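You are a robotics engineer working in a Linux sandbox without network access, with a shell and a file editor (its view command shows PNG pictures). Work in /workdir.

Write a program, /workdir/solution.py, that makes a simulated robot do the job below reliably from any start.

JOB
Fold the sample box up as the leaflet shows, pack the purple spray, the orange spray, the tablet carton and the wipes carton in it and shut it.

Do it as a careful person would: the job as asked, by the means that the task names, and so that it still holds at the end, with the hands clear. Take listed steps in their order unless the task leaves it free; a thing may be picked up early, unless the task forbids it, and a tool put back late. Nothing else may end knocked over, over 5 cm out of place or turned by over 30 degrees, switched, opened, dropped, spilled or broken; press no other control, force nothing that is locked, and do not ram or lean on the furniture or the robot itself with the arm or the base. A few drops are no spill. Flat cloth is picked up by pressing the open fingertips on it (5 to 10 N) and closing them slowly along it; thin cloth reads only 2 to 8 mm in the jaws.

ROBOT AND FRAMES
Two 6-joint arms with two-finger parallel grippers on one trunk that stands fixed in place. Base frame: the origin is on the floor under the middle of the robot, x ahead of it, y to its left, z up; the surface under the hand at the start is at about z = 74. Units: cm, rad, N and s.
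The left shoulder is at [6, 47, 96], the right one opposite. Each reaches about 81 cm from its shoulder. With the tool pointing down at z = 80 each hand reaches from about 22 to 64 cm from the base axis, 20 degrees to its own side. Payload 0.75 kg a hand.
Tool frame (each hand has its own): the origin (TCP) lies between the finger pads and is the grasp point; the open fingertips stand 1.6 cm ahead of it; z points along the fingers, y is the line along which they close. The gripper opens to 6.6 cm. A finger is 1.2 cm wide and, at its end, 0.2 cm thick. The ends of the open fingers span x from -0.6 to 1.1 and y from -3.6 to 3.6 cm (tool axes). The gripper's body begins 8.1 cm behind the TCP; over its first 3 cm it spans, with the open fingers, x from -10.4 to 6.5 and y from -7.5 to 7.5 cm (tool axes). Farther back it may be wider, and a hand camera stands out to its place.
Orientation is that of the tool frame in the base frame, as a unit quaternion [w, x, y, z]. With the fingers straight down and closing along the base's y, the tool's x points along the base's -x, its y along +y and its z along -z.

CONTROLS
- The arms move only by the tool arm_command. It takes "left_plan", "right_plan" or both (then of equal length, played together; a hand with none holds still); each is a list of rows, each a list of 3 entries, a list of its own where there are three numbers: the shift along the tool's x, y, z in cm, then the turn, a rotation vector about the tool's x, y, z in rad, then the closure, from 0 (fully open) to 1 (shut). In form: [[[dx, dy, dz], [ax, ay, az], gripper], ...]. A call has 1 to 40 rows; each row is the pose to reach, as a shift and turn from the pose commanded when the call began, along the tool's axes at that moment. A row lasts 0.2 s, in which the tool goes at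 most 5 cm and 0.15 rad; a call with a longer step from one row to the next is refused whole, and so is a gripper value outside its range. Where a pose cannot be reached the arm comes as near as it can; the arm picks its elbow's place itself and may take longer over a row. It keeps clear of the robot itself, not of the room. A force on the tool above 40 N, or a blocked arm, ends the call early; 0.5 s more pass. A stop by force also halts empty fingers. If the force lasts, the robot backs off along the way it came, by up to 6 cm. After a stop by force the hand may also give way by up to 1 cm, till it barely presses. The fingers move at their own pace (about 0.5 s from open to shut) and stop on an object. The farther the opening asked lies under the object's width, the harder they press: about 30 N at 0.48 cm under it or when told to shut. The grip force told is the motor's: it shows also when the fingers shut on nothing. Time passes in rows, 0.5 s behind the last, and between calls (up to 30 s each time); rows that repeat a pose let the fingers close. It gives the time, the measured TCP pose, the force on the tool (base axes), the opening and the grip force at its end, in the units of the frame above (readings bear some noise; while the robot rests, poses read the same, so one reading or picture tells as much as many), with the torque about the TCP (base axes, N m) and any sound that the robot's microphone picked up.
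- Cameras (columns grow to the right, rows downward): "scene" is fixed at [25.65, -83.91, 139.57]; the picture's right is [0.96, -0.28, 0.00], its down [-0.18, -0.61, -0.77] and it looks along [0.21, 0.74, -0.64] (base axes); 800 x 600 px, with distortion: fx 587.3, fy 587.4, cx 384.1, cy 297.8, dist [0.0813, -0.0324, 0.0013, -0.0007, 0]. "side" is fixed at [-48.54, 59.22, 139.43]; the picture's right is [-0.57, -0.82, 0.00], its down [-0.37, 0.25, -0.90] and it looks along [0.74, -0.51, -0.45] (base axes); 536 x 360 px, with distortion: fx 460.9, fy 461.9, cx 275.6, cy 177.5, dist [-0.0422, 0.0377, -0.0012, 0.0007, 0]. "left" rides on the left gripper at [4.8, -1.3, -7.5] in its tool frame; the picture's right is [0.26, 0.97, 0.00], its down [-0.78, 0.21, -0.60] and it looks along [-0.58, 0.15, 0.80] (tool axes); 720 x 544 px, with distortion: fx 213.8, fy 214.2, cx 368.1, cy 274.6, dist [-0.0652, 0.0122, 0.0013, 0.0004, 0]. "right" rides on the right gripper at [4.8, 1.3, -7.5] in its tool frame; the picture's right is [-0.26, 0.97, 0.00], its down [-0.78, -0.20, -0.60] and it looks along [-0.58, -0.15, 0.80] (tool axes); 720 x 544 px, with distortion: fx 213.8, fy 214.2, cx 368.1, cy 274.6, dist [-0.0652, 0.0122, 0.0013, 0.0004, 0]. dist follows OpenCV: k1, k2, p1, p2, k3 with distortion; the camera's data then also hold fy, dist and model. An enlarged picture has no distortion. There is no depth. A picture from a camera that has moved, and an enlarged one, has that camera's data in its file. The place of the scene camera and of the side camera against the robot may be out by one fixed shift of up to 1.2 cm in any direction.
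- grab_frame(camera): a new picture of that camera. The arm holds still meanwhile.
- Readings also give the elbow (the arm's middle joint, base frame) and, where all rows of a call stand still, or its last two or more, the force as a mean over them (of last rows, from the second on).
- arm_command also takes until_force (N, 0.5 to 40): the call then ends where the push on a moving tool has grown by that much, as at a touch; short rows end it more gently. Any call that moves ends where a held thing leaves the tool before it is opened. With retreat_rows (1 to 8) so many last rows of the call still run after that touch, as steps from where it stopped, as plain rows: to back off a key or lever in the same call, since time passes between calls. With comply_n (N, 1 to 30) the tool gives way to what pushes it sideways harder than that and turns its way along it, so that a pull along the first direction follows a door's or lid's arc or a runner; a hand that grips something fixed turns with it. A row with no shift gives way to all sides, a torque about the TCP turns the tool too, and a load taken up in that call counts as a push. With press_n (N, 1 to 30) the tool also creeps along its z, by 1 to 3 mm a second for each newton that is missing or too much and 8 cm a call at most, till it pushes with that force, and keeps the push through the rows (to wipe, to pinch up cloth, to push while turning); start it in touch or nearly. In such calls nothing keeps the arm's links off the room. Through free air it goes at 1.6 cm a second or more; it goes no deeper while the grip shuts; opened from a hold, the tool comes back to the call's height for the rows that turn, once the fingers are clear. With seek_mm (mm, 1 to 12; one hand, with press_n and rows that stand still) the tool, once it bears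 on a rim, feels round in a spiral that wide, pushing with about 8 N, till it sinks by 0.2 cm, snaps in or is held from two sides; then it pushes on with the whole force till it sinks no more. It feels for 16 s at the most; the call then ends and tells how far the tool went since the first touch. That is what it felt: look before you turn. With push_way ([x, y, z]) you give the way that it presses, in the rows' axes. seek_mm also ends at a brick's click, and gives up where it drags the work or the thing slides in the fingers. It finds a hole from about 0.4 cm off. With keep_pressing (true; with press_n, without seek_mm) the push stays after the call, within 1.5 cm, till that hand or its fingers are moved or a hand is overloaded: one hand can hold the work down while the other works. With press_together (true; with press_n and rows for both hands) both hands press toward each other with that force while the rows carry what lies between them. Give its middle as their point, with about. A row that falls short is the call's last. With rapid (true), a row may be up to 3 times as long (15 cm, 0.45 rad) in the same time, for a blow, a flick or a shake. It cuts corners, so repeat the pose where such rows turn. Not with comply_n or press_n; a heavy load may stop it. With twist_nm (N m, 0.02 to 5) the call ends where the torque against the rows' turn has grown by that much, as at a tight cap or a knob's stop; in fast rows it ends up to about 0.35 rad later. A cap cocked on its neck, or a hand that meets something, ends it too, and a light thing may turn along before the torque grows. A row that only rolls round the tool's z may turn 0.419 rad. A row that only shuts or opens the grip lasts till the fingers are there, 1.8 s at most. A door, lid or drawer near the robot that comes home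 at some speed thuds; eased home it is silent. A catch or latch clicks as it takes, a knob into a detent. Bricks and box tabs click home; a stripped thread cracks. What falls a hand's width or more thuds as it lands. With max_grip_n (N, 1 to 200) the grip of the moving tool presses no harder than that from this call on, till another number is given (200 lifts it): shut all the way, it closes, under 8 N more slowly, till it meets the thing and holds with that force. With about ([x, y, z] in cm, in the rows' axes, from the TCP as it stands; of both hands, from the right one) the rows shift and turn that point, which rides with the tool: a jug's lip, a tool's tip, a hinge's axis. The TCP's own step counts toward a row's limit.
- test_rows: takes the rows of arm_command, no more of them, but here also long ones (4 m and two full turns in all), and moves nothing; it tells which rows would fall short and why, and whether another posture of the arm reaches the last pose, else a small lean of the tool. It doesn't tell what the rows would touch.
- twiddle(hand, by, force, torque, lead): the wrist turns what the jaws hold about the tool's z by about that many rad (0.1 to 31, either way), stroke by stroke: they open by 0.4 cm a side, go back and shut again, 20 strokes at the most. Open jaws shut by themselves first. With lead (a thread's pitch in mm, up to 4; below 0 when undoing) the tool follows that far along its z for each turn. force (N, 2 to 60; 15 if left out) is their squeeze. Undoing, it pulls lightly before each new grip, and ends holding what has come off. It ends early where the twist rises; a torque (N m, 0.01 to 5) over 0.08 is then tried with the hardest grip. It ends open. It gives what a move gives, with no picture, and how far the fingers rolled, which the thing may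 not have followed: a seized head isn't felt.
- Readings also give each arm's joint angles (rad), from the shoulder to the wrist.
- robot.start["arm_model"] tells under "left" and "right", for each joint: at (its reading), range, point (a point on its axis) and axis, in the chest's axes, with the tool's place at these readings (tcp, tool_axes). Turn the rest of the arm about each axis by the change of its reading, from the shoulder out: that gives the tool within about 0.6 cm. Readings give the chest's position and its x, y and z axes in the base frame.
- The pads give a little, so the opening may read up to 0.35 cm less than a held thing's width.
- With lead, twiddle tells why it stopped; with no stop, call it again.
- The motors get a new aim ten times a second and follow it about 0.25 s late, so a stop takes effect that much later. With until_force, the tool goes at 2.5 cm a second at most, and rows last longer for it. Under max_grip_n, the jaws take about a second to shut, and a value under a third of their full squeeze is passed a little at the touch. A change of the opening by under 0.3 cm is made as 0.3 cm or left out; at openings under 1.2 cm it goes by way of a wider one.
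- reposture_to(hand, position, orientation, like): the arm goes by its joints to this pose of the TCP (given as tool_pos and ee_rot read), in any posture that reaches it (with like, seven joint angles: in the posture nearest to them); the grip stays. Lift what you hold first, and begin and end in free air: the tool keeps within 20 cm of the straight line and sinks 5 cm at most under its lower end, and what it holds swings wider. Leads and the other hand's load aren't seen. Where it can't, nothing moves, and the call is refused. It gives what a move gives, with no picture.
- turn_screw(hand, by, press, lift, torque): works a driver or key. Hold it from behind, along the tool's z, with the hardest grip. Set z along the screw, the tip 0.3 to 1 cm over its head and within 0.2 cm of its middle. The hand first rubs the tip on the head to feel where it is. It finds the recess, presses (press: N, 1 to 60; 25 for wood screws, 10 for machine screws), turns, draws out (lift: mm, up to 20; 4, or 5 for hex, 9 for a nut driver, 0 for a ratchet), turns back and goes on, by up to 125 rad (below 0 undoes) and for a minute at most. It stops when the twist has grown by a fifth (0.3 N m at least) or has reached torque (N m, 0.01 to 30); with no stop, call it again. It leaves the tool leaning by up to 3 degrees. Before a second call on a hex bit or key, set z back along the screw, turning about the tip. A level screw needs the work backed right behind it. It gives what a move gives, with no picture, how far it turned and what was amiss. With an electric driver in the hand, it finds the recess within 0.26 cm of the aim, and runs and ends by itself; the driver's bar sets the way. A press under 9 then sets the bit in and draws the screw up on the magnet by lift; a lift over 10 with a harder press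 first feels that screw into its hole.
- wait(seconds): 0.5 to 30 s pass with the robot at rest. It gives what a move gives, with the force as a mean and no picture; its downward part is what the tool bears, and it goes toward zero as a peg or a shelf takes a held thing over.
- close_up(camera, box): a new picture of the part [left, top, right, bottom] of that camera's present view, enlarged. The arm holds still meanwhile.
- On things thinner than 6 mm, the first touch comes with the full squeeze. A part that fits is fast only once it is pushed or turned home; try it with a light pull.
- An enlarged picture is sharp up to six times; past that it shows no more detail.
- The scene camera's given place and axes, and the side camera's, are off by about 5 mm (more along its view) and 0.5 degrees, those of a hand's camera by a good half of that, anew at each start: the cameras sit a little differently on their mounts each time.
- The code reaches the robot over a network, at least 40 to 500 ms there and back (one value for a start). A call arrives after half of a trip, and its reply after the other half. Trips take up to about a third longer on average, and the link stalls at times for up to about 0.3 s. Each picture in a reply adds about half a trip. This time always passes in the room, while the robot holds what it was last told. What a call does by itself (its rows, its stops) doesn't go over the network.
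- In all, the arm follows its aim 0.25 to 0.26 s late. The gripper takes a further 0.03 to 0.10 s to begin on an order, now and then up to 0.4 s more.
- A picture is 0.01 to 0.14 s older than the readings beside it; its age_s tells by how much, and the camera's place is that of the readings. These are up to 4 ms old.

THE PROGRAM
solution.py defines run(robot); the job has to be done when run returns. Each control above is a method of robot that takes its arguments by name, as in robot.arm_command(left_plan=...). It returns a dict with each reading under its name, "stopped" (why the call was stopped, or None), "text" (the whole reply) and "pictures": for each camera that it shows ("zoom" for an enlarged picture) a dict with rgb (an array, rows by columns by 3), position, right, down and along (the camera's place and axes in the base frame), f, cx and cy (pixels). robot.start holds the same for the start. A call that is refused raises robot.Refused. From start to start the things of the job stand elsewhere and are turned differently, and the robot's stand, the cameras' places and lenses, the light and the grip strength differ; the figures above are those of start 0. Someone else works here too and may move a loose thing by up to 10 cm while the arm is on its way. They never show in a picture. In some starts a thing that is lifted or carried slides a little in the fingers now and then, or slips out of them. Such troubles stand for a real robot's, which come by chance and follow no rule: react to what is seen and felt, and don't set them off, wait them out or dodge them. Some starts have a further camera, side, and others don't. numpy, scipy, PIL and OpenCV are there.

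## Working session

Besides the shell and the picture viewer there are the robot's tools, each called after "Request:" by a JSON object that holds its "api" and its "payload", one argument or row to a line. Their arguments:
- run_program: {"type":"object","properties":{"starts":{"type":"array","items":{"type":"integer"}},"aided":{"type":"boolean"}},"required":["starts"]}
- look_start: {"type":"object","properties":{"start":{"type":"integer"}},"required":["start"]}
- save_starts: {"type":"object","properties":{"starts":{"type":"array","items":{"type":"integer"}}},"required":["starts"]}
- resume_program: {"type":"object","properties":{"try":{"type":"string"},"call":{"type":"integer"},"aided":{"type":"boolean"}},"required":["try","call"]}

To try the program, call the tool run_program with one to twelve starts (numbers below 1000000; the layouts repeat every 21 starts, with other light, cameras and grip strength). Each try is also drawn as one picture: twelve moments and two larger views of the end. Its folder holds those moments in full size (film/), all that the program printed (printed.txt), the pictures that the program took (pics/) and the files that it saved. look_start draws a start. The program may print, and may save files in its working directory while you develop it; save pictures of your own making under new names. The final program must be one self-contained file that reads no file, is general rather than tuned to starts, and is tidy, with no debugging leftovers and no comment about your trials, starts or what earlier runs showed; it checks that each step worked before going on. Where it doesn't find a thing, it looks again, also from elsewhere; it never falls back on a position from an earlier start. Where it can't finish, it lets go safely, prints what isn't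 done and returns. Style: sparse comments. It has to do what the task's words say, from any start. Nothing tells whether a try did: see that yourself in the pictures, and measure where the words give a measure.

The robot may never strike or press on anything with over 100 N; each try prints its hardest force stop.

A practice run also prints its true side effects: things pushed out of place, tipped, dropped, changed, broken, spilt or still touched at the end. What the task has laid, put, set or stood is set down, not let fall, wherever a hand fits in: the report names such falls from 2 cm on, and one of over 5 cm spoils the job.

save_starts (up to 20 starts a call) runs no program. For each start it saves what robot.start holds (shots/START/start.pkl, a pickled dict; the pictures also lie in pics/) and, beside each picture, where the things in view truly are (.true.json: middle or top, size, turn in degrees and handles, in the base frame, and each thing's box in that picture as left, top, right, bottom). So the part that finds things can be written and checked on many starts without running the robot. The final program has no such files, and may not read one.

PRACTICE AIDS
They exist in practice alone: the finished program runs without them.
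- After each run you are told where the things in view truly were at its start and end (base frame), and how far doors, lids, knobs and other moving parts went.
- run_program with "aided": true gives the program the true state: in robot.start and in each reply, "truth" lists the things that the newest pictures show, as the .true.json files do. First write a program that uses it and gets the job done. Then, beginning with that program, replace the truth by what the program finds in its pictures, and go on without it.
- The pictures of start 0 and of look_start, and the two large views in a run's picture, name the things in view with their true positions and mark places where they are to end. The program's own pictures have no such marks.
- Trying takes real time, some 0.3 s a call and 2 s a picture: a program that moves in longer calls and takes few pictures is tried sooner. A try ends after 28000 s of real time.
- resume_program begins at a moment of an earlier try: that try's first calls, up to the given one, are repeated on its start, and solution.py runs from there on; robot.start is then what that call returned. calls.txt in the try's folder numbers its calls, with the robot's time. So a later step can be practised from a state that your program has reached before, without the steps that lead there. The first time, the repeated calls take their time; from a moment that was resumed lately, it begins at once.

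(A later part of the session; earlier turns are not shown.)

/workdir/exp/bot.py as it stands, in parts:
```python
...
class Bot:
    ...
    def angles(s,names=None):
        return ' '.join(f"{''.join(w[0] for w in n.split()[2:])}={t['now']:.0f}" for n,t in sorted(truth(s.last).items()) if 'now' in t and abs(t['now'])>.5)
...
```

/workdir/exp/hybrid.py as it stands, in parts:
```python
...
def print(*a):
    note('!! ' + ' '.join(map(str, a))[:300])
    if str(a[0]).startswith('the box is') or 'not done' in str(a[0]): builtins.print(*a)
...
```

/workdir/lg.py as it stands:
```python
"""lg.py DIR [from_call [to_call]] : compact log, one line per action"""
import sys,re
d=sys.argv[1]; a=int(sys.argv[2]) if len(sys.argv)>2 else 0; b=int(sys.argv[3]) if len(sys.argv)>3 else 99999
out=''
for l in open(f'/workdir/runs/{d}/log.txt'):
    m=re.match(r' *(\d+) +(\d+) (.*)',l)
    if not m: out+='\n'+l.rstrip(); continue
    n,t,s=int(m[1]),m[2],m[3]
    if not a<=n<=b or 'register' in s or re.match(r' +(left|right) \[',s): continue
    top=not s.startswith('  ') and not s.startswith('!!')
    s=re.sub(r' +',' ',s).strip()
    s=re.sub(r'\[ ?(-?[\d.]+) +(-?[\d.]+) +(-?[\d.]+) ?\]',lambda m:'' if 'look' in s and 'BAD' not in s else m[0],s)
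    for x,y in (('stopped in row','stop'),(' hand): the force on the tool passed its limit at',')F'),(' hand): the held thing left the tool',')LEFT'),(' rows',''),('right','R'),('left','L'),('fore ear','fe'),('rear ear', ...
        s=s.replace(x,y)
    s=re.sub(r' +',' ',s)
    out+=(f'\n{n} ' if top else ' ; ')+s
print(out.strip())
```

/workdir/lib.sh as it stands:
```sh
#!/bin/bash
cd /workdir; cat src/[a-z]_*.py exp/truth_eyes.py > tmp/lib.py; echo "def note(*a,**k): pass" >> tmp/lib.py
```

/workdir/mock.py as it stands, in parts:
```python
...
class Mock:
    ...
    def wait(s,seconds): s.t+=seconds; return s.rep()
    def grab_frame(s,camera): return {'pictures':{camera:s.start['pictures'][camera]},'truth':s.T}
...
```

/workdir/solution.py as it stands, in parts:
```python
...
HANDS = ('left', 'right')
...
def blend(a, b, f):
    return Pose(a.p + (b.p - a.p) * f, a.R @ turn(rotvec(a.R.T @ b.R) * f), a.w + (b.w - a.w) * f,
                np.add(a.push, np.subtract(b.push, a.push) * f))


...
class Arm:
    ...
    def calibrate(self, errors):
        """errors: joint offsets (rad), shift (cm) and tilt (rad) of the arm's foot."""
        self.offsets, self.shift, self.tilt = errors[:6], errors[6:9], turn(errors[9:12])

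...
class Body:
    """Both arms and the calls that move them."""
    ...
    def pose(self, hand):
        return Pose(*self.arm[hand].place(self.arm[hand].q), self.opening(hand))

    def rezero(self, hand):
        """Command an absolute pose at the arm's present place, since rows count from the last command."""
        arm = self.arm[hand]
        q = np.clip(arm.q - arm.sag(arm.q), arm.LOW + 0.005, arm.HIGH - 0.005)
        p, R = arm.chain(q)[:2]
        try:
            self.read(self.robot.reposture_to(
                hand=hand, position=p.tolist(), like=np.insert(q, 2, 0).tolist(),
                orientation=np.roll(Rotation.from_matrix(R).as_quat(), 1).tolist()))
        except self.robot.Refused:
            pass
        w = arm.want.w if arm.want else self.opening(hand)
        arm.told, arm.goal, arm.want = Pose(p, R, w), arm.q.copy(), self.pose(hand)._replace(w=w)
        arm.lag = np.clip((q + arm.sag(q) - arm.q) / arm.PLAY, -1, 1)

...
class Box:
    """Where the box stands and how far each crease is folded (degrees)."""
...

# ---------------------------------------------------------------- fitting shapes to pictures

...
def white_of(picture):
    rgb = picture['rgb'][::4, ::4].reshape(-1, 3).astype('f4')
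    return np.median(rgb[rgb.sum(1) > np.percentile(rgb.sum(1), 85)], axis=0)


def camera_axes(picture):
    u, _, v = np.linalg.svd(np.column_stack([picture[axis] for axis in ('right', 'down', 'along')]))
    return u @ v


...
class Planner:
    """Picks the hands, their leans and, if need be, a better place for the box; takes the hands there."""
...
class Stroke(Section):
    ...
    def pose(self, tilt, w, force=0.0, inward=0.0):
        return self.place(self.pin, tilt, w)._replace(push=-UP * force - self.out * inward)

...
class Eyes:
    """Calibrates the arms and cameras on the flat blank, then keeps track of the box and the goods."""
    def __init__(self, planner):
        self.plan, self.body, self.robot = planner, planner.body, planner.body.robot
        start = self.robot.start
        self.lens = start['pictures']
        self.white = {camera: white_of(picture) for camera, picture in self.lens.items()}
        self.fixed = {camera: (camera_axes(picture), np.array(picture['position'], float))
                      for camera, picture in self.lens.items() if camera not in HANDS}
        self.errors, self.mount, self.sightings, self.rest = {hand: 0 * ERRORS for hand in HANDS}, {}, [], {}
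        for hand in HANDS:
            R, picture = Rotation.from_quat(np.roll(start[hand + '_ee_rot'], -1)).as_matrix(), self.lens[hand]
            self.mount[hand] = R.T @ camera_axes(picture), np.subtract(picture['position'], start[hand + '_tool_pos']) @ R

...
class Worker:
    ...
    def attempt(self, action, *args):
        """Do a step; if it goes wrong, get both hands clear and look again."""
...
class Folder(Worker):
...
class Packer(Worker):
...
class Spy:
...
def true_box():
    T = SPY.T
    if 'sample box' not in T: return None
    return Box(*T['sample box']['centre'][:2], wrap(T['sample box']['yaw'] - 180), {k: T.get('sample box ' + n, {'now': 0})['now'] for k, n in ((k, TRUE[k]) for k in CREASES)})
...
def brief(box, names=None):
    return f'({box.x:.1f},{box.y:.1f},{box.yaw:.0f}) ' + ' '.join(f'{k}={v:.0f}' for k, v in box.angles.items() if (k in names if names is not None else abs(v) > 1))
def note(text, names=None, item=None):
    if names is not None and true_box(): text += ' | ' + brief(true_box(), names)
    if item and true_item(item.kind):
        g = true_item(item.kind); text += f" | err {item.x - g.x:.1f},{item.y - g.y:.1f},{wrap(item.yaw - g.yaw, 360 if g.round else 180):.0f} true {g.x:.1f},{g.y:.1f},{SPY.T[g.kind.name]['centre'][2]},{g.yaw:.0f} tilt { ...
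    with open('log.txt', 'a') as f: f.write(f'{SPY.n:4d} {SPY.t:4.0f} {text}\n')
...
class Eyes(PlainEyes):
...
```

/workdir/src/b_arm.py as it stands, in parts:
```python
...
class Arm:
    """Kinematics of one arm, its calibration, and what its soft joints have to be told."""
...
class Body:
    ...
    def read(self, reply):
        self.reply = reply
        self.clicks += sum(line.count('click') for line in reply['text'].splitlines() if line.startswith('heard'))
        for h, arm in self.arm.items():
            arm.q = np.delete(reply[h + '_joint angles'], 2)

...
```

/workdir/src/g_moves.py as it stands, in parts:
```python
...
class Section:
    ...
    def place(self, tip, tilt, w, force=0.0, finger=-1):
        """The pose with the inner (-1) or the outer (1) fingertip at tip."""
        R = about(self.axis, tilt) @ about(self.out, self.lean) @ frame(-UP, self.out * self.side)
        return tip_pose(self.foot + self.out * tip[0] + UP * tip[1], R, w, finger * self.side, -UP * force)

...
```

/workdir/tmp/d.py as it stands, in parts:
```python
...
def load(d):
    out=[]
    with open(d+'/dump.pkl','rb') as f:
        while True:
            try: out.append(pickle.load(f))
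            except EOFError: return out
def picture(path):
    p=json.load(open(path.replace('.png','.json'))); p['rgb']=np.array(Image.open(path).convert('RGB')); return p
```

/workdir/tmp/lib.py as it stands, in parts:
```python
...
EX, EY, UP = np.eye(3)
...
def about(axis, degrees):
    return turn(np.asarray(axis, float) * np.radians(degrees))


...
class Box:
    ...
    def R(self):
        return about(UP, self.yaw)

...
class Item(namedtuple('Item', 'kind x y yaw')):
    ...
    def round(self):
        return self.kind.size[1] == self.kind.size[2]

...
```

```bash
cd /workdir && for n in 0 3 5 9 13 14 16; do echo "== $n"; python3 lg.py 088_start$n | grep -E "^[0-9]+ S [LR] s[+-].* p1[3-7]|straighten|drag" | sed -E 's/\([-0-9.]+,[-0-9.]+,[-0-9.]+\)//g; s/ ; m-?[0-9.]+//; s/  +/ /g' | cut -c1-170 | head -16; done
```

```text
== 0
128 drag R to s+0 s-0
240 S R s+ p161 k27 ; op 1.5(1.34) 9N s+144 ; lk2 s+81 fe+-5 re+-5
266 S R s+ p165 k26 ; !! stop 22 (R)F 42 N,of 23 ; lk2 s+84 fe+-7 re+-7
293 S R s+ p165 k25 ; op 1.2(1.09) 18N s+161 ; lk2 s+92 fe+-40 re+-40 ; lk2 s+89
330 drag R to s+89 s-0
442 S R s- p149 k32 ; op 1.25(1.21) 15N s-142 ; lk2 s-77 fe--0 re--0
469 S R s- p165 k31 ; op 1.27(1.09) 10N s-148 ; lk2 s-85 fe--10 re--10
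494 S R s- p163 k31 ; op 1.35(1.19) 11N s-150 ; lk3 s-88 fe--14 re--14 ; lk2 s+88
531 drag R to s+88 s-87
590 drag R to s+89 s-87
782 straighten R s+ ; lk2 s+92
803 straighten R s- ; lk2 s-88
878 drag R to s+89 s-88 ; lk2 s+87
895 drag R to s+87 s-88
1043 drag R to s+90 s-89
1086 drag R to s+90 s-89
== 3
128 drag R to s+0 s-0
238 S R s+ p153 k28 ; !! stop 17 (R)F 40 N,of 19 ; lk3 s+78 fe+-0 re+0
268 S R s+ p165 k26 ; op 1.26(1.09) 9N s+148 ; lk3 s+85 fe+-8 re+-8
294 S R s+ p163 k25 ; op 1.34(1.24) 13N s+161 ; lk2 s+90 fe+-38 re+-38 ; lk2 s+90
331 drag R to s+90 s--0
398 drag R to s+89 s-27
466 drag R to s+88 s-52
476 S R s- p153 k32 ; op 1.26(1.26) 7N s-140 ; lk2 s-73 fe--12 re-0
503 S R s- p165 k31 ; op 1.26(1.09) 13N s-159 ; lk2 s-84 fe--34 re--34
528 S R s- p163 k31 ; !! stop 22 (R)LEFT,of 22 ; lk2 s-91 fe--37 re--38 ; lk2 {'fe-': 5,'re-': -5} s+89
567 drag R to s+89 s-91
657 drag R to s+89 s-91
846 straighten R s+ ; lk2 s+90
867 straighten R s- ; lk2 s-92 ; lk2 s-89
896 drag R to s+90 s-89
1114 drag R to s+90 s-91
== 5
138 drag R to s+0 s-0
295 drag R to s+47 s-0
306 S L s+ p149 k33 ; mL-0.11 ; op 1.15(1.13) 15N s+141 ; lk3 s+73 fe+1 re+1 ; lk3 s+73
345 drag L to s+73 s-0
355 S R s+ p165 k29 ; op 1.12(1.09) 11N s+147 ; lk2 s+81 fe+-5 re+-5
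380 S R s+ p163 k27 ; op 1.33(1.18) 18N s+161 ; lk2 s+88 fe+-36 re+-36 ; lk2 s+88
415 drag R to s+88 s-0
499 S R s- p149 k31 ; op 1.3(1.20) 17N s-144 ; lk2 s-74 fe--4 re--4
527 S R s- p165 k31 ; op 1.33(1.09) 20N s-161 ; lk2 s-85 fe--36 re--36
552 S R s- p163 k31 ; op 1.33(1.19) 19N s-161 ; lk2 s-90 fe--39 re--39 ; lk2 s+88
587 drag R to s+88 s-89
932 straighten R s+ ; lk2 s+88
953 straighten R s- ; lk2 s-90
1030 drag R to s+88 s-89
1205 drag L to s+89 s-90 ; lk1 {'rim': -6} 
1382 drag L to s+89 s-90 ; lk1 {'rim': -6,'i': 5} 
== 9
132 drag R to s+0 s-0
247 S R s+ p157 k28 ; op 1.33(1.36) 9N s+144 ; lk2 s+77 fe+-2 re+-2
276 S R s+ p165 k26 ; op 1.22(1.09) 10N s+147 ; lk2 s+83 fe+-6 re+-7
303 S R s+ p163 k25 ; op 1.33(1.25) 9N s+149 ; lk2 s+86 fe+-10 re+-10
330 S R s+ p163 k24 ; op 1.33(1.18) 20N s+162 ; lk2 s+91 fe+-39 re+-39 ; lk2 s+89
366 drag R to s+89 s-0
505 S R s- p161 k31 ; op 1.37(1.23) 20N s-155 ; lk2 s-81 fe--31 re--32
530 S R s- p165 k31 ; !! stop 20 (R)F 40 N,of 23 ; lk2 s-86 fe--34 re--34
557 S R s- p165 k32 ; !! stop 23 (R)LEFT,of 23 ; lk2 s-91 fe--36 re--36 ; lk2 {'re-': -8} s+89
596 drag R to s+89 s-91 ; lk1 {'fe-': -9,'re-': -8} 
686 drag R to s+89 s-91 ; lk1 {'fe-': -4} 
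948 straighten R s+ ; lk2 s+92
969 straighten R s- ; lk2 s-92
1126 drag R to s+89 s-73
1248 drag R to s+89 s-82 ; lk2 s+89
1265 drag R to s+89 s-82
== 13
223 S R s+ p149 k30 ; op 1.09(1.22) 7N s+139 ; lk2 s+74 fe+-0 re+-0
251 S R s+ p165 k28 ; op 1.18(1.09) 10N s+147 ; lk2 s+82 fe+-6 re+-6
277 S R s+ p163 k29 ; op 1.29(1.18) 20N s+161 ; lk2 s+89 fe+-38 re+-38
406 S R s- p149 k32 ; op 1.26(1.24) 12N s-141 ; lk2 s-76 fe-1 re-1
433 S R s- p165 k32 ; op 1.29(1.09) 26N s-161 ; lk2 s-86 fe--37 re--37
458 S R s- p163 k32 ; op 1.34(1.25) 21N s-161 ; lk2 s-91 fe--40 re--40 ; lk2 s+88
495 drag R to s+88 s-91
589 drag R to s+89 s-91
781 straighten R s+ ; lk2 s+90
802 straighten R s- ; lk2 s-92
== 14
131 drag R to s+0 s-0
267 S R s+ p153 k28 ; op 1.26(1.17) 16N s+142 ; lk2 s+75 fe+-1 re+-1
296 S R s+ p165 k26 ; op 1.22(1.09) 16N s+161 ; lk2 s+86 fe+-37 re+-37
321 S R s+ p163 k24 ; op 1.26(1.25) 10N s+161 ; lk2 s+91 fe+-41 re+-41 ; lk1 BAD [-0.56 -0.17 -1.08] ; lk2 BAD [-0.55 -0.05 -0.75] s+88
358 drag R to s+88 s-0 ; lk1 BAD [ 0.38 0.56 -0.86] 
480 drag R to s+88 s-0 ; lk1 BAD [-0.63 0.32 -0.91] 
562 S R s- p149 k33 ; !! stop 14 (R)LEFT,of 14 ; lk3 BAD [-0.58 0.41 -0.66] s-80 fe--6 re--6 ; lk1 BAD [-0.65 0.15 -0.92] ; lk2 BAD [-0.64 0.31 -0.81] s-81
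601 drag R to s+88 s-81 ; lk1 BAD [-0.71 0.3 -0.86] 
608 S R s- p165 k32 ; !! stop 23 (R)F 40 N,of 23 ; lk3 BAD [-0.57 0.24 -0.66] s-84 fe--8 re--8 ; lk1 BAD [-0.63 0.17 -0.95] 
635 S R s- p165 k33 ; op 1.26(1.09) 19N s-161 ; lk3 BAD [-0.78 0.19 -0.3 ] s-90 fe--38 re--38 ; lk1 BAD [-0.62 -0.24 -0.46] ; lk2 {'fe-': -8} s+89
670 drag R to s+89 s-90 ; lk1 {'fe-': -8} 
725 drag R to s+88 s-89 ; lk1 {'fe-': -5} 
871 drag R to s+89 s-78 ; lk1 BAD [-0.73 1.28 -0.4 ] 
960 straighten R s- ; lk2 BAD [ 0.07 0.64 -0.4 ] s-91 ; lk1 BAD [-0.67 -0.29 -0.3 ] {'s-': 4} ; lk2 BAD [-0.5 -0.22 -0.34] s+88
991 drag R to s+88 s-90
1046 drag R to s+88 s-87
== 16
134 drag R to s+0 s-0
152 drag R to s+0 s-0
238 S R s+ p149 k28 ; op 0.9(1.23) 28N s+143 ; lk2 s+76 fe+-3 re+-3
267 S R s+ p165 k26 ; !! stop 25 (R)F 40 N,of 25 ; lk2 s+90 fe+-40 re+-40 ; lk2 s+89
304 drag R to s+89 s-0
387 S R s- p149 k31 ; op 1.2(1.17) 16N s-142 ; lk2 s-74 fe--0 re--0
414 S R s- p165 k30 ; op 1.27(1.09) 22N s-161 ; lk2 s-85 fe--36 re--36
439 S R s- p163 k30 ; op 1.31(1.18) 20N s-162 ; lk2 s-91 fe--40 re--40 ; lk2 s-88
474 drag R to s+89 s-88
646 drag R to s+90 s-89
768 straighten R s+ ; lk2 s+90
789 straighten R s- ; lk2 s-92
```

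```bash
cd /workdir && ./lib.sh >/dev/null 2>&1; cat tmp/d.py | head -30; cat > tmp/sw.py <<'E'
import re,sys,numpy as np
from tmp.d import *
np.set_printoptions(precision=2,suppress=True)
for n in (0,3,5,9,13,14,16):
    d=f'runs/088_start{n}'; D=[e for e in load(d) if e['what']=='look']
    L=open(d+'/log.txt').read().splitlines()
    for i,l in enumerate(L):
        m=re.match(r' *(\d+) +\d+ sweep (\w+) (.*) plan (\d+)',l)
        if not m: continue
        call=int(m[1]); e=[e for e in D if e['views'][0]['call']<=call][-1]
        v=e['views'][0]; arm=Arm(m[2]); R=about(UP,-e['true'][2])@arm.place(v['q'])[1]
        if e['true'][3][m[3]]>20: continue
        s=1 if m[3][-1]=='+' else -1; en=1 if 'fore' in m[3] else -1
        res=[x for x in L[i+1:i+4] if 'bent' in x or '!!' in x][0]
        print(n,m[2][0],m[3],'ear %.0f side %.0f'%(e['true'][3][m[3]],e['true'][3]['side'+m[3][-1]]),'top-out/end',-R[:2,2]*[s,en],'y',R[:2,1]*[s,en],'box',np.round(e['true'][:2]),'STOP' if '!!' in res else res.split(')')[-1])
E
PYTHONPATH=$PYTHONPATH:. python3 tmp/sw.py
```

```text
from tmp.lib import *
import pickle,sys,json,os,glob
from PIL import Image
np.set_printoptions(precision=2,suppress=True,linewidth=160)
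def load(d):
    out=[]
    with open(d+'/dump.pkl','rb') as f:
        while True:
            try: out.append(pickle.load(f))
            except EOFError: return out
def picture(path):
    p=json.load(open(path.replace('.png','.json'))); p['rgb']=np.array(Image.open(path).convert('RGB')); return p
0 l fore ear+ ear -40 side 88 top-out/end [-0.02  0.53] y [-0.99  0.08] box [33. -9.]  side+=82 fore ear+=162
0 l fore ear- ear -14 side 87 top-out/end [-0.2   0.22] y [ 0.07 -0.97] box [35. -9.] STOP
0 l fore ear- ear 5 side 88 top-out/end [0.01 0.31] y [-0.1   0.95] box [ 38. -11.] STOP
0 l fore ear- ear 14 side 88 top-out/end [0.23 0.23] y [0.97 0.07] box [ 40. -13.]  side-=82 fore ear-=170
0 r rear ear+ ear -40 side 89 top-out/end [0.01 0.  ] y [-0.79 -0.61] box [ 41. -13.]  side+=87 rear ear+=167
0 r rear ear- ear -14 side 77 top-out/end [-0.01  0.  ] y [ 0.12 -0.99] box [ 40. -12.]  side-=76 rear ear-=171
3 l fore ear+ ear -37 side 89 top-out/end [-0.04  0.55] y [-1. -0.] box [ 30. -13.]  side+=82 fore ear+=160
3 l fore ear- ear -30 side 91 top-out/end [0.03 0.34] y [ 1. -0.] box [ 42. -13.] STOP
3 l fore ear- ear 5 side 91 top-out/end [0.05 0.54] y [ 1.   -0.02] box [ 44. -14.]  side-=80 fore ear-=153
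3 r rear ear+ ear -38 side 89 top-out/end [-0.03 -0.01] y [ 0.7  -0.72] box [ 44. -14.]  side+=86 rear ear+=165
3 r rear ear- ear -29 side 80 top-out/end [-0.19  0.21] y [-0.98 -0.02] box [ 44. -14.]  side-=78 rear ear-=169
5 l fore ear+ ear -36 side 88 top-out/end [-0.01  0.27] y [-0.68  0.7 ] box [35. -3.]  side+=84 fore ear+=160
5 l fore ear- ear -39 side 89 top-out/end [-0.28 -0.04] y [ 0.04 -1.  ] box [35. -3.] STOP
5 l fore ear- ear 5 side 90 top-out/end [-0.2   0.18] y [0.98 0.06] box [36. -5.] STOP
5 l fore ear- ear 6 side 90 top-out/end [ 0.02 -0.03] y [1.   0.04] box [38. -6.] STOP
5 l fore ear- ear 6 side 90 top-out/end [0.01 0.27] y [ 0.05 -0.96] box [40. -8.]  side-=82 fore ear-=159
5 r rear ear+ ear -36 side 86 top-out/end [-0.04 -0.02] y [ 0.73 -0.69] box [41. -9.]  side+=85 rear ear+=164
5 r rear ear- ear -39 side 73 top-out/end [-0.19  0.21] y [-0.04 -0.98] box [41. -9.]  side-=71 rear ear-=172
9 l fore ear+ ear -38 side 89 top-out/end [0.02 0.28] y [-0.7   0.69] box [30. -9.]  side+=86 fore ear+=163
9 l fore ear- ear -28 side 91 top-out/end [-0.23  0.2 ] y [-0.01 -0.98] box [36. -9.] STOP
9 l fore ear- ear 6 side 91 top-out/end [-0.    0.29] y [0.   0.96] box [ 38. -11.]  side-=94 fore ear-=94
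9 r rear ear+ ear -39 side 89 top-out/end [0.03 0.04] y [ 0.74 -0.67] box [ 38. -12.]  side+=86 rear ear+=166
9 r rear ear- ear -28 side 94 top-out/end [-0.03  0.01] y [-1.    0.07] box [ 38. -12.] STOP
9 r rear ear- ear 8 side 94 top-out/end [-0.01  0.34] y [-0.07 -0.94] box [ 39. -12.] STOP
9 r rear ear- ear 17 side 90 top-out/end [-0.03  0.02] y [-0.06 -1.  ] box [ 40. -11.]  side-=78 rear ear-=172
13 l fore ear+ ear -38 side 88 top-out/end [0.04 0.53] y [-1.   -0.01] box [32. -9.]  side+=82 fore ear+=158
13 l fore ear- ear -40 side 91 top-out/end [-0.26  0.21] y [-0.07 -0.98] box [36. -9.] STOP
13 l fore ear- ear 5 side 92 top-out/end [-0.03  0.29] y [0.05 0.96] box [ 37. -11.]  side-=94 fore ear-=94
13 r rear ear+ ear -38 side 89 top-out/end [-0.03 -0.06] y [ 0.99 -0.13] box [ 37. -12.]  side+=90 rear ear+=165
13 r rear ear- ear -40 side 94 top-out/end [-0.21  0.17] y [ 0.12 -0.97] box [ 37. -12.] STOP
14 l fore ear+ ear -40 side 89 top-out/end [-0.01  0.31] y [-0.67  0.7 ] box [ 34. -12.] STOP
14 l fore ear- ear -29 side 89 top-out/end [0.   0.31] y [0.67 0.71] box [ 36. -13.]  side-=78 fore ear-=155
14 r rear ear+ ear -41 side 88 top-out/end [-0.  0.] y [ 0.02 -1.  ] box [ 36. -13.]  side+=85 rear ear+=166
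14 r rear ear- ear -38 side 78 top-out/end [-0.21  0.22] y [0.05 0.98] box [ 37. -11.]  side-=75 rear ear-=162
16 l fore ear+ ear -39 side 89 top-out/end [-0.18  0.29] y [-0.75  0.58] box [36. -6.]  side+=94 fore ear+=94
16 l fore ear- ear -40 side 88 top-out/end [-0.23  0.32] y [ 0.96 -0.08] box [37. -7.] STOP
16 l fore ear- ear 5 side 91 top-out/end [-0.03  0.09] y [ 0.99 -0.11] box [38. -9.] STOP
16 l fore ear- ear 5 side 78 top-out/end [0.01 0.59] y [ 0.99 -0.12] box [ 41. -19.]  side-=74 fore ear-=164
16 r rear ear+ ear -35 side 90 top-out/end [-0.02 -0.03] y [ 1.   -0.03] box [ 41. -10.]  side+=90 rear ear+=165
16 r rear ear- ear -40 side 89 top-out/end [-0.21  0.2 ] y [-0.98 -0.07] box [ 41. -10.]  side-=78 rear ear-=163
```

```bash
cd /workdir && cat b.sh mocks.sh; cat > mkres.py <<'E'
"""mkres.py RUN_DIR body.py : solution.py that restores the survey's results and runs body(folder, packer, eyes)"""
import sys,subprocess,base64,pickle,json
from tmp.d import *
d='runs/'+sys.argv[1]
S=[e for e in load(d) if e['what']=='survey'][0]
lens={os.path.basename(p)[4:-4]:picture(p) for p in sorted(glob.glob(d+'/pics/000_*.png'))}
start=pickle.load(open(f"shots/{int(sys.argv[1].split('start')[1])%21}/start.pkl",'rb'))
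white={c:white_of(p).tolist() for c,p in lens.items()}
mount={}
for hand in HANDS:
    R,p=Rotation.from_quat(np.roll(start[hand+'_ee_rot'],-1)).as_matrix(),start['pictures'][hand]
    mount[hand]=((R.T@camera_axes(p)).tolist(),(np.subtract(p['position'],start[hand+'_tool_pos'])@R).tolist())
st=dict(lens={c:dict(f=p['f'],cx=p['cx'],cy=p['cy'],shape=p['rgb'].shape) for c,p in lens.items()},white=white,mount=mount,
        errors={h:v.tolist() for h,v in S['errors'].items()},fixed={c:(R.tolist(),t.tolist()) for c,(R,t) in S['fixed'].items()},
        home=[float(S['home'][k]) for k in('x','y','yaw')],true=[float(S['truth'][k]) for k in('x','y','yaw')],edge=float(S['edge']))
open('tmp/res_tail.py','w').write(f'\nSTATE = {st!r}\n'+open('exp/resume.py').read()+open(sys.argv[2]).read())
subprocess.run(['./b.sh','tmp/res_tail.py'])
E
cat > exp/resume.py <<'E'
def run(robot):
    global SPY
    SPY = Spy(robot); S = STATE
    SPY.start = SPY.wait(seconds=0.5)
    eyes = Eyes.__new__(Eyes); plan = eyes.plan = Planner(Body(SPY)); eyes.body, eyes.robot = plan.body, SPY
    eyes.lens = {c: dict(p, rgb=np.zeros(p['shape'], 'u1')) for c, p in S['lens'].items()}
    eyes.white = {c: np.array(v, 'f4') for c, v in S['white'].items()}
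    eyes.mount, eyes.fixed = [{c: tuple(map(np.array, v)) for c, v in S[k].items()} for k in ('mount', 'fixed')]
    eyes.errors, eyes.rest = {h: np.array(v) for h, v in S['errors'].items()}, {}
    for h in HANDS: plan.body.arm[h].calibrate(eyes.errors[h])
    plan.home, eyes.true_home, plan.table_edge = Box(*S['home']), Box(*S['true']), S['edge']
    for c in (*eyes.fixed, *HANDS): SPY.grab_frame(camera=c)
    t = true_box(); plan.box = Box(*(np.array([t.x, t.y, t.yaw]) + eyes.bias), t.angles)
    note('resumed ' + brief(t))
    try: body(Folder(eyes), Packer(eyes), eyes)
    except Exception:
        import traceback
        note('CRASH ' + traceback.format_exc()); builtins.print('CRASH', traceback.format_exc().splitlines()[-1])
E
cat > exp/r1.py <<'E'
def body(f, p, eyes):
    go = f.plan.go
    def slow(hand, poses, step=2.0, **k):
        if len(poses) == 16 and step == 1.0:
            for a, b in zip(poses[:6], poses[1:7]):
                for x in (0.5, 1):
                    try: go(hand, [blend(a, b, x)], step, **k)
                    finally:
                        T = SPY.T['sample box']
                        note(f"   dz {f.body.pose(hand).p[2] - f.body.arm[hand].want.p[2]:.2f} F {f.body.reply[hand + '_force']} z {T['centre'][2]} tilt {T.get('tilt')} " + ' '.join(f'{n}={true_box().angles[n]:.1f}' for n in ('side-', 'fore ear-', 'front', 'rim', 'inner')), [])
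            poses = poses[6:]
        go(hand, poses, step, **k)
    f.plan.go = slow
    f.attempt(f.sweep_ear, 'fore ear-', 171)
E
PYTHONPATH=$PYTHONPATH:. python3 mkres.py 088_start5 exp/r1.py; sed -n 660,680p runs/088_start5/calls.txt | tr '\n' ';'
```

```text
#!/bin/bash
cd /workdir; cat src/[a-z]_*.py exp/hybrid.py "$@" > solution.py
#!/bin/bash
cd /workdir; echo "$@" | tr ' ' '\n' | OMP_NUM_THREADS=1 OPENBLAS_NUM_THREADS=1 xargs -P 2 -I{} sh -c 'echo "{}: $(python3 mock.py {} 2>&1 | tail -3 | cut -c1-150 | tr "\n" " ") drags $(grep -c " drag " /tmp/mk/{}/log.txt) puts $(grep -c " put " /tmp/mk/{}/log.txt) !! $(grep -c "!!" /tmp/mk/{}/log.txt)"'
660 656.9 s arm_command;661 657.0 s test_rows;662 660.6 s arm_command;663 661.4 s reposture_to;664 661.5 s test_rows;665 665.1 s arm_command;666 665.9 s reposture_to;667 666.0 s test_rows;668 672.6 s arm_command;669 672.7 s test_rows;670 676.5 s arm_command;671 676.6 s grab_frame;672 677.5 s reposture_to;673 677.6 s test_rows;674 678.6 s arm_command;675 679.4 s reposture_to;676 679.5 s test_rows;677 683.1 s arm_command;678 683.2 s test_rows;679 684.6 s arm_command;680 684.7 s test_rows;
```

Request:
{"api": "resume_program", "payload": {
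  "try": "088_start5",
  "call": 677,
  "aided": true
}}

```text
start 5: the program ran to its end; ended at 725 s after 64 calls; force stops 1, the hardest at 40 N; side effects: none; picture: runs/089_start5/film.png
truly, at the start (base frame, cm): sample box middle [46.2, -2.8, 74.1], turned -158.0 degrees; purple spray middle [41.0, 25.5, 76.1], turned -8.0 degrees; sample box inside top [46.3, -3.0, 74.3], turned -158.0 degrees; orange spray middle [47.3, 24.6, 76.1], turned -8.0 degrees; tablet carton middle [70.6, 25.2, 75.1], turned -24.0 degrees; wipes carton middle [60.8, 16.8, 75.0], turned -103.0 degrees; sample box right side middle [35.0, -7.4, 74.1], turned to 0.0 degrees (shut 90.0, open 0.0); sample box right front ear middle [31.0, 2.5, 74.1], turned to -0.0 degrees (shut 90.0, open 0.0); sample box right back ear middle [39.1, -17.1, 74.1], turned to 0.0 degrees (shut 90.0, open 0.0); sample box front wall middle [42.2, 7.0, 74.1], turned to -0.0 degrees (shut 90.0, open 0.0); sample box back wall middle [50.2, -12.6, 74.1], turned to -0.0 degrees (shut 90.0, open 0.0); bottle rest middle [44.1, 25.0, 74.6], turned -8.0 degrees; sample box wall top middle [41.2, 9.5, 74.1], turned to -0.0 degrees (shut 90.0, open 0.0); sample box inner wall middle [40.1, 12.0, 74.1], turned to 0.0 degrees (shut 90.0, open 0.0); sample box right lid wing middle [43.9, -26.4, 74.1], turned to 0.0 degrees (shut 90.0, open 0.0); sample box left side middle [57.4, 1.8, 74.1], turned to 0.0 degrees (shut 90.0, open 0.0)
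truly, at the end (base frame, cm): sample box middle [37.0, -4.8, 74.2], turned 178.0 degrees; purple spray middle [41.0, 25.5, 76.1], turned -8.0 degrees; sample box inside top [37.0, -5.0, 74.3], turned 178.0 degrees; orange spray middle [47.3, 24.6, 76.1], turned -8.0 degrees; tablet carton middle [70.6, 25.2, 75.1], turned -24.0 degrees; wipes carton middle [60.8, 16.8, 75.0], turned -103.0 degrees; sample box left side middle [46.9, -5.3, 76.6], turned to 85.1 degrees (shut 90.0, open 0.0); sample box right front ear middle [28.1, 6.3, 76.6], turned to 4.8 degrees (shut 90.0, open 0.0); sample box left front ear middle [44.3, 2.6, 76.9], turned to 91.9 degrees (shut 90.0, open 0.0); sample box back wall middle [36.6, -15.4, 74.1], turned to 0.2 degrees (shut 90.0, open 0.0); sample box left back ear middle [48.1, -15.3, 76.4], turned to -36.6 degrees (shut 90.0, open 0.0); sample box right side middle [27.4, -4.4, 76.6], turned to 89.8 degrees (shut 90.0, open 0.0); sample box front wall middle [37.5, 5.7, 74.2], turned to -1.0 degrees (shut 90.0, open 0.0); sample box right back ear middle [25.3, -14.3, 76.5], turned to -39.0 degrees (shut 90.0, open 0.0); sample box wall top middle [37.6, 8.5, 74.2], turned to 1.3 degrees (shut 90.0, open 0.0); sample box inner wall middle [37.7, 11.2, 74.2], turned to 1.3 degrees (shut 90.0, open 0.0)
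truly, parts that move: sample box right side turns from 90 (shut) to 0 (open) degrees: 0 at the start, 0 to 161.1 on the way, 89.8 at the end; sample box right front ear turns from 90 (shut) to 0 (open) degrees: -0 at the start, -78.8 to 18.7 on the way, 4.8 at the end; sample box right back ear turns from 90 (shut) to 0 (open) degrees: 0 at the start, -78.7 to 1.2 on the way, -39 at the end; sample box front wall turns from 90 (shut) to 0 (open) degrees: -0 at the start, -5.6 to 0.4 on the way, -1 at the end; sample box back wall turns from 90 (shut) to 0 (open) degrees: -0 at the start, -0.2 to 1.3 on the way, 0.2 at the end; sample box wall top turns from 90 (shut) to 0 (open) degrees: -0 at the start, -0.1 to 2.1 on the way, 1.3 at the end; sample box inner wall turns from 90 (shut) to 0 (open) degrees: 0 at the start, -0.1 to 2.3 on the way, 1.3 at the end; sample box right lid wing turns from 90 (shut) to 0 (open) degrees: 0 at the start, 0 to 0.3 on the way, 0.2 at the end
```

```bash
cd /workdir && cut -c1-200 runs/089_start5/log.txt
```

```text
   5  684 resumed (34.6,-3.1,-1) side+=82 side-=89 fore ear+=92 fore ear-=-39 rear ear+=-37 rear ear-=-39
  20  695 sweep left fore ear- plan 171
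  24  698    miss right -0.17
  30  702    dz -0.23 F [2.1, -3.7, 5.5] z 74.1 tilt 0 side-=89.2 fore ear-=-39.0 front=0.0 rim=0.1 inner=0.1 | (34.6,-3.1,-1) 
  32  703    dz 0.04 F [7.3, -15.0, -8.7] z 74.1 tilt 0 side-=87.7 fore ear-=-27.4 front=0.0 rim=0.1 inner=0.1 | (34.6,-3.1,-1) 
  34  704    dz 0.10 F [8.2, -16.4, -7.8] z 74.1 tilt 0 side-=87.7 fore ear-=-22.2 front=0.0 rim=0.1 inner=0.1 | (34.6,-3.1,-1) 
  36  705    dz 0.13 F [7.7, -14.5, -8.7] z 74.1 tilt 0 side-=87.7 fore ear-=-17.6 front=0.0 rim=0.1 inner=0.1 | (34.6,-3.1,-1) 
  38  706    dz 0.08 F [-9.2, 14.3, 5.6] z 74.1 tilt 0 side-=87.7 fore ear-=-7.7 front=0.0 rim=0.1 inner=0.1 | (34.6,-3.1,-1) 
  40  706    dz 0.13 F [-9.3, 13.0, 5.0] z 74.1 tilt 0 side-=87.7 fore ear-=-0.1 front=0.0 rim=0.1 inner=0.1 | (34.6,-3.1,-1) 
  42  708    dz 0.06 F [-9.0, 13.7, 4.8] z 74.1 tilt 0 side-=89.5 fore ear-=5.6 front=0.0 rim=0.1 inner=0.1 | (34.6,-3.1,-1) 
  44  708    dz 0.01 F [-9.5, 14.1, 3.7] z 74.1 tilt 0 side-=91.1 fore ear-=9.1 front=0.0 rim=0.1 inner=0.1 | (34.6,-3.1,-1) 
  46  709    dz -0.04 F [-10.4, 13.9, 3.5] z 74.1 tilt 0 side-=94.8 fore ear-=13.7 front=0.0 rim=0.1 inner=0.1 | (34.6,-3.1,-1) 
  48  710    dz -0.05 F [-11.7, 14.6, 4.6] z 74.2 tilt 0 side-=95.8 fore ear-=18.4 front=-0.0 rim=0.0 inner=0.1 | (34.6,-3.1,-1) 
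  50  711    dz -0.09 F [-13.2, 15.3, 6.1] z 74.2 tilt 0 side-=100.9 fore ear-=18.4 front=-2.1 rim=1.1 inner=0.5 | (34.6,-3.1,-1) 
  52  712    dz -0.08 F [-13.5, 17.7, 6.8] z 74.3 tilt 1 side-=108.1 fore ear-=18.7 front=-5.1 rim=2.0 inner=1.9 | (34.6,-3.1,-1) 
  54  714 !! stopped in row 7 (left hand): the force on the tool passed its limit at 40 N, of 18 rows
  64  721    look 3 [-0.06 -0.1  -0.53]  | (37.0,-4.8,-2) side-=90 fore ear-=5
```

```bash
cd /workdir
python3 lg.py 088_start19 | cut -c1-230 | head -24; echo; python3 lg.py 088_start3 880 | cut -c1-260 | head -30
```

```text
0 home (35.8,-6.7,31) (35.3,-6.8,31)
106 surveyed (35.4,-6.8,31) 30.91 edge 19.0 fixed ['scene','s'] n [13,13] misfit 1.28 (35.3,-6.8,31)
116 S L s+ (-5.5,-12,1) p43 k35 ; mL0.19 ; op 4.45(5.72) 0N (35.3,-6.8,31) s+0 ; lk2 (34.7,-7.2,32) s+0
142 S L s+ (-3,-24,1) p42 k35 ; mL0.17 ; op 4.41(5.74) 0N (34.6,-7.2,33) s+0 ; lk2 (34.3,-7.4,33) s+0 ; m-0.05
181 drag R to (32.5,-10.2,33) (33.0,-9.1,34) s+0 s-0 ; m-0.06
199 drag R to (31.2,-12.0,35) (31.7,-10.9,36) s+0 s-0
206 S R s+ (5.5,24,1) p43 k31 ; m-0.07 ; op 4.67(5.73) 0N (31.4,-11.0,36) s+0 ; lk2 (31.0,-11.3,36) s+0
234 S R s+ (5.5,24,-1) p41 k30 ; m-0.04 ; op 4.56(5.68) 0N (30.7,-11.4,36) s+4 ; lk3 (30.4,-11.6,36) s+4
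261 S R s+ (5.5,-12,1) p47 k31 ; m0.08 ; op 4.79(5.63) 3N (29.7,-12.1,35) s+36 ; lk3 (29.4,-12.3,35) s+13
286 S R s+ (0,34,1) p66 k28 ; m-0.06 ; op 4.75(4.97) 6N (29.1,-12.5,35) s+60 ; lk2 (28.9,-12.7,35) s+28
313 S R s+ (3,-12,-1) p77 k30 ; m-0.07 ; op 3.99(4.58) 0N (28.8,-12.8,35) s+82 ; lk2 (28.4,-13.2,34) s+42
339 S R s+ (0,-12,-1) p118 k29 ; m-0.01 ; op 2.2(2.58) 0N (28.4,-13.2,34) s+121 ; lk2 (28.3,-13.3,34) s+66
366 S R s+ (3,-12,-1) p157 k27 ; m-0.03 ; !! stop 19 (R)F 40 N,of 24 ; lk2 (28.2,-13.5,34) s+78 fe+0 re+-0 ; lk2 (28.3,-13.5,13) s+78
408 drag R to (28.4,-13.4,12) (28.3,-13.5,13) s+78 s-0
418 S R s+ (-3,0,-1) p165 k25 ; m-0.02 ; !! a move would fall short: R hand would fall short: row 22,23,24 (row 22: the arm would meet the robot's body; short by 0.3 cm and 0.0 rad; another posture of the arm reaches the last pose
457 drag R to (31.5,-10.9,-12) (31.1,-11.1,-12) s+78 s-0
466 S R s+ (-3,12,-1) p165 k25 ; m-0.08 ; op 1.25(1.09) 16N (31.2,-11.2,-12) s+161 ; !! stop 2 (R)F 40 N,of 8 ; lk2 (31.0,-11.1,-12) s+88 fe+-38 re+-38 ; lk2 (39.1,-7.7,-36) s+89
506 drag R to (39.3,-7.9,-36) (39.1,-7.7,-36) s+89 s-0
514 S R s- (0,-12,1) p43 k33 ; m0.11 ; op 4.37(5.72) 0N (39.3,-7.7,-36) s-0 ; lk2 (39.6,-7.9,-36) s-0
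539 S R s- (-3,0,1) p42 k34 ; m0.11 ; op 4.37(5.74) 0N (39.7,-8.0,-35) s-0 ; lk2 (40.0,-8.2,-35) s-0 ; lk2 (38.5,-7.5,-36) s+88
576 drag R to (38.3,-8.0,-35) (38.5,-7.5,-36) s+88 s-0
585 S R s- (0,0,1) p42 k35 ; m0.17 ; op 4.37(5.74) 0N (38.9,-7.7,-35) s-0 ; lk2 (39.5,-8.0,-36) s-0
610 S R s- (3,-24,1) p42 k33 ; m0.16 ; op 4.41(5.74) 0N (39.8,-8.3,-34) s-0 ; lk2 (39.9,-8.5,-35) s-0 ; lk2 (40.0,-10.6,-1) s+89
647 drag R to (40.2,-11.2,0) (40.0,-10.6,-1) s+89 s-0

; lk2 (37.5,-13.3,0) s-89
896 drag R to (36.7,-13.3,0) (37.5,-13.3,0) s+90 s-89
911 prise L - -8.0 12 ; down (37.2,-13.2,0) f5 rim2 i2 s+90 s-90 ; up (37.2,-13.3,0) f59 rim8 i6 s+90 s-90 fe+92 fe-91 ; lk3 (37.2,-13.3,0) f27 s+90 s-90
954 roll L -42 ; m-0.06 ; op 0.36 0N (37.4,-13.4,-1) f58 rim12 i10 s+90 s-90 fe+92 fe-91 ; op 0.34 0N (37.4,-13.4,-1) f91 rim12 i10 s+90 s-90 fe+92 fe-91 ; op 0.65 0N (37.4,-13.4,-1) f91 rim48 i12 s+90 s-90 fe+94 fe-94 ; op 4.51 2N (37.4,-13.4,-1) f81 rim92 i1
1005 S R w+ (-2,-12,-1) p52 k25 ; m0.02 ; op 4.9(5.46) 4N (37.0,-13.4,-1) w+43 ; lk2 (36.9,-13.4,-1) w+17
1030 S R w+ (0,-12,-1) p80 k30 ; m-0.07 ; op 4.23(4.36) 4N (36.7,-13.3,-2) w+76 ; lk2 (36.6,-13.4,-2) w+38
1055 S R w+ (0,-12,-1) p156 k27 ; m-0.04 ; op 0.85(1.03) 0N (36.5,-13.4,-2) w+156 ; lk2 (36.4,-13.4,-2) w+84
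1082 S R w+ (0,-12,-1) p159 k27 ; m-0.11 ; op 0.78(1.13) 0N (36.5,-13.5,-2) w+167 ; lk2 (36.5,-13.5,-2) w+94
1114 drag R to (46.1,-7.1,-24) (46.6,-7.4,-24) s+90 s-91
1121 S R w- (2,0,1) p52 k33 ; m0.19 ; op 4.45(5.47) 0N (46.9,-7.6,-25) w-0 ; lk2 {'fe+': -5} (47.3,-7.6,-24) w-0 ; lk1 {'fe+': -4} (47.3,-7.6,-24)
1146 S R w- (0,12,1) p50 k33 ; m0.15 ; op 4.44(5.53) 0N (47.6,-7.8,-24) w-0 ; lk2 {'fe+': -5} (47.9,-7.8,-24) w-0
1174 S R w- (2,0,-1) p49 k33 ; m0.17 ; op 4.4(5.53) 0N (48.2,-8.0,-25) w-0 ; lk2 {'fe+': -4} (48.6,-8.2,-24) w-0 ; lk2 {'fe-': -5} (48.6,-8.2,-24)
1200 S R w- (0,12,-1) p49 k33 ; m0.17 ; op 4.51(5.54) 0N (48.9,-8.3,-25) w-0 ; lk2 {'rim': 4,'fe-': -5} (49.3,-8.3,-24) w-0 ; lk1 {'fe-': -5} (49.3,-8.3,-24)
1227 S R w- (2,0,1) p49 k33 ; m0.15 ; op 4.37(5.42) 0N (49.7,-8.5,-25) w-1 ; lk2 {'fe-': -5} (50.2,-8.6,-25) w-1 ; lk2 {'fe-': -6} (50.2,-8.6,-25)
1255 S R w- (2,0,-1) p54 k33 ; m0.15 ; op 4.49(5.43) 0N (50.4,-8.6,-25) w-2 ; lk2 {'fe-': -6} (50.8,-8.6,-25) w-2 ; lk1 {'fe-': -6} (50.8,-8.6,-25)
1282 S R w- (0,12,1) p52 k33 ; m0.11 ; op 4.44(5.47) 0N (51.1,-8.8,-25) w-4 ; lk2 {'fe-': -6} (51.4,-8.8,-24) w-4 ; lk2 {'fe-': -6} (51.4,-8.8,-24)
1310 S R w- (-2,12,-1) p54 k33 ; m0.14 ; op 4.4(5.41) 0N (51.6,-8.9,-25) w-5 ; lk2 {'fe-': -6} (52.0,-8.8,-24) w-5 ; lk1 {'i': -4,'fe-': -6} (52.0,-8.8,-24)
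1337 S R w- (-2,24,1) p54 k34 ; m0.12 ; op 4.49(5.41) 0N (52.3,-9.0,-25) w-5 ; lk2 {'i': -4,'fe-': -5} (52.5,-9.1,-24) w-5 ; lk2 {'i': -4,'fe-': -6} (52.5,-9.1,-24)
1365 S R w- (0,0,-1) p56 k33 ; m0.14 ; op 4.37(5.35) 0N (52.8,-9.2,-24) w-6 ; lk2 {'rim': 4,'i': -4,'fe-': -6} (53.2,-9.1,-23) w-6 ; lk1 {'i': -4,'fe-': -6} (53.2,-9.1,-23)
1392 S R w- (0,0,1) p56 k33 ; m0.12 ; op 4.39(5.33) 0N (53.3,-9.1,-24) w-6 ; lk2 {'fe-': -5} (53.5,-8.9,-22) w-6 ; lk1 {'fe-': -5} (53.5,-8.9,-22) ; lk1 {'fe-': -5} (49.5,-11.7,0)
1424 drag R to (48.9,-11.6,0) (49.5,-11.7,0) s+90 s-91 ; lk1 {'fe-': -5} (49.5,-11.7,0)
1431 S R w- (0,-12,1) p56 k34 ; m0.15 ; op 4.66(5.33) 1N (49.7,-11.6,-1) w-48 ; lk2 {'fe+': -5,'fe-': -6} (50.2,-11.5,-1) w-21 ; !! the w- does not stay up; not done: folding it,packing it,shutting it
```

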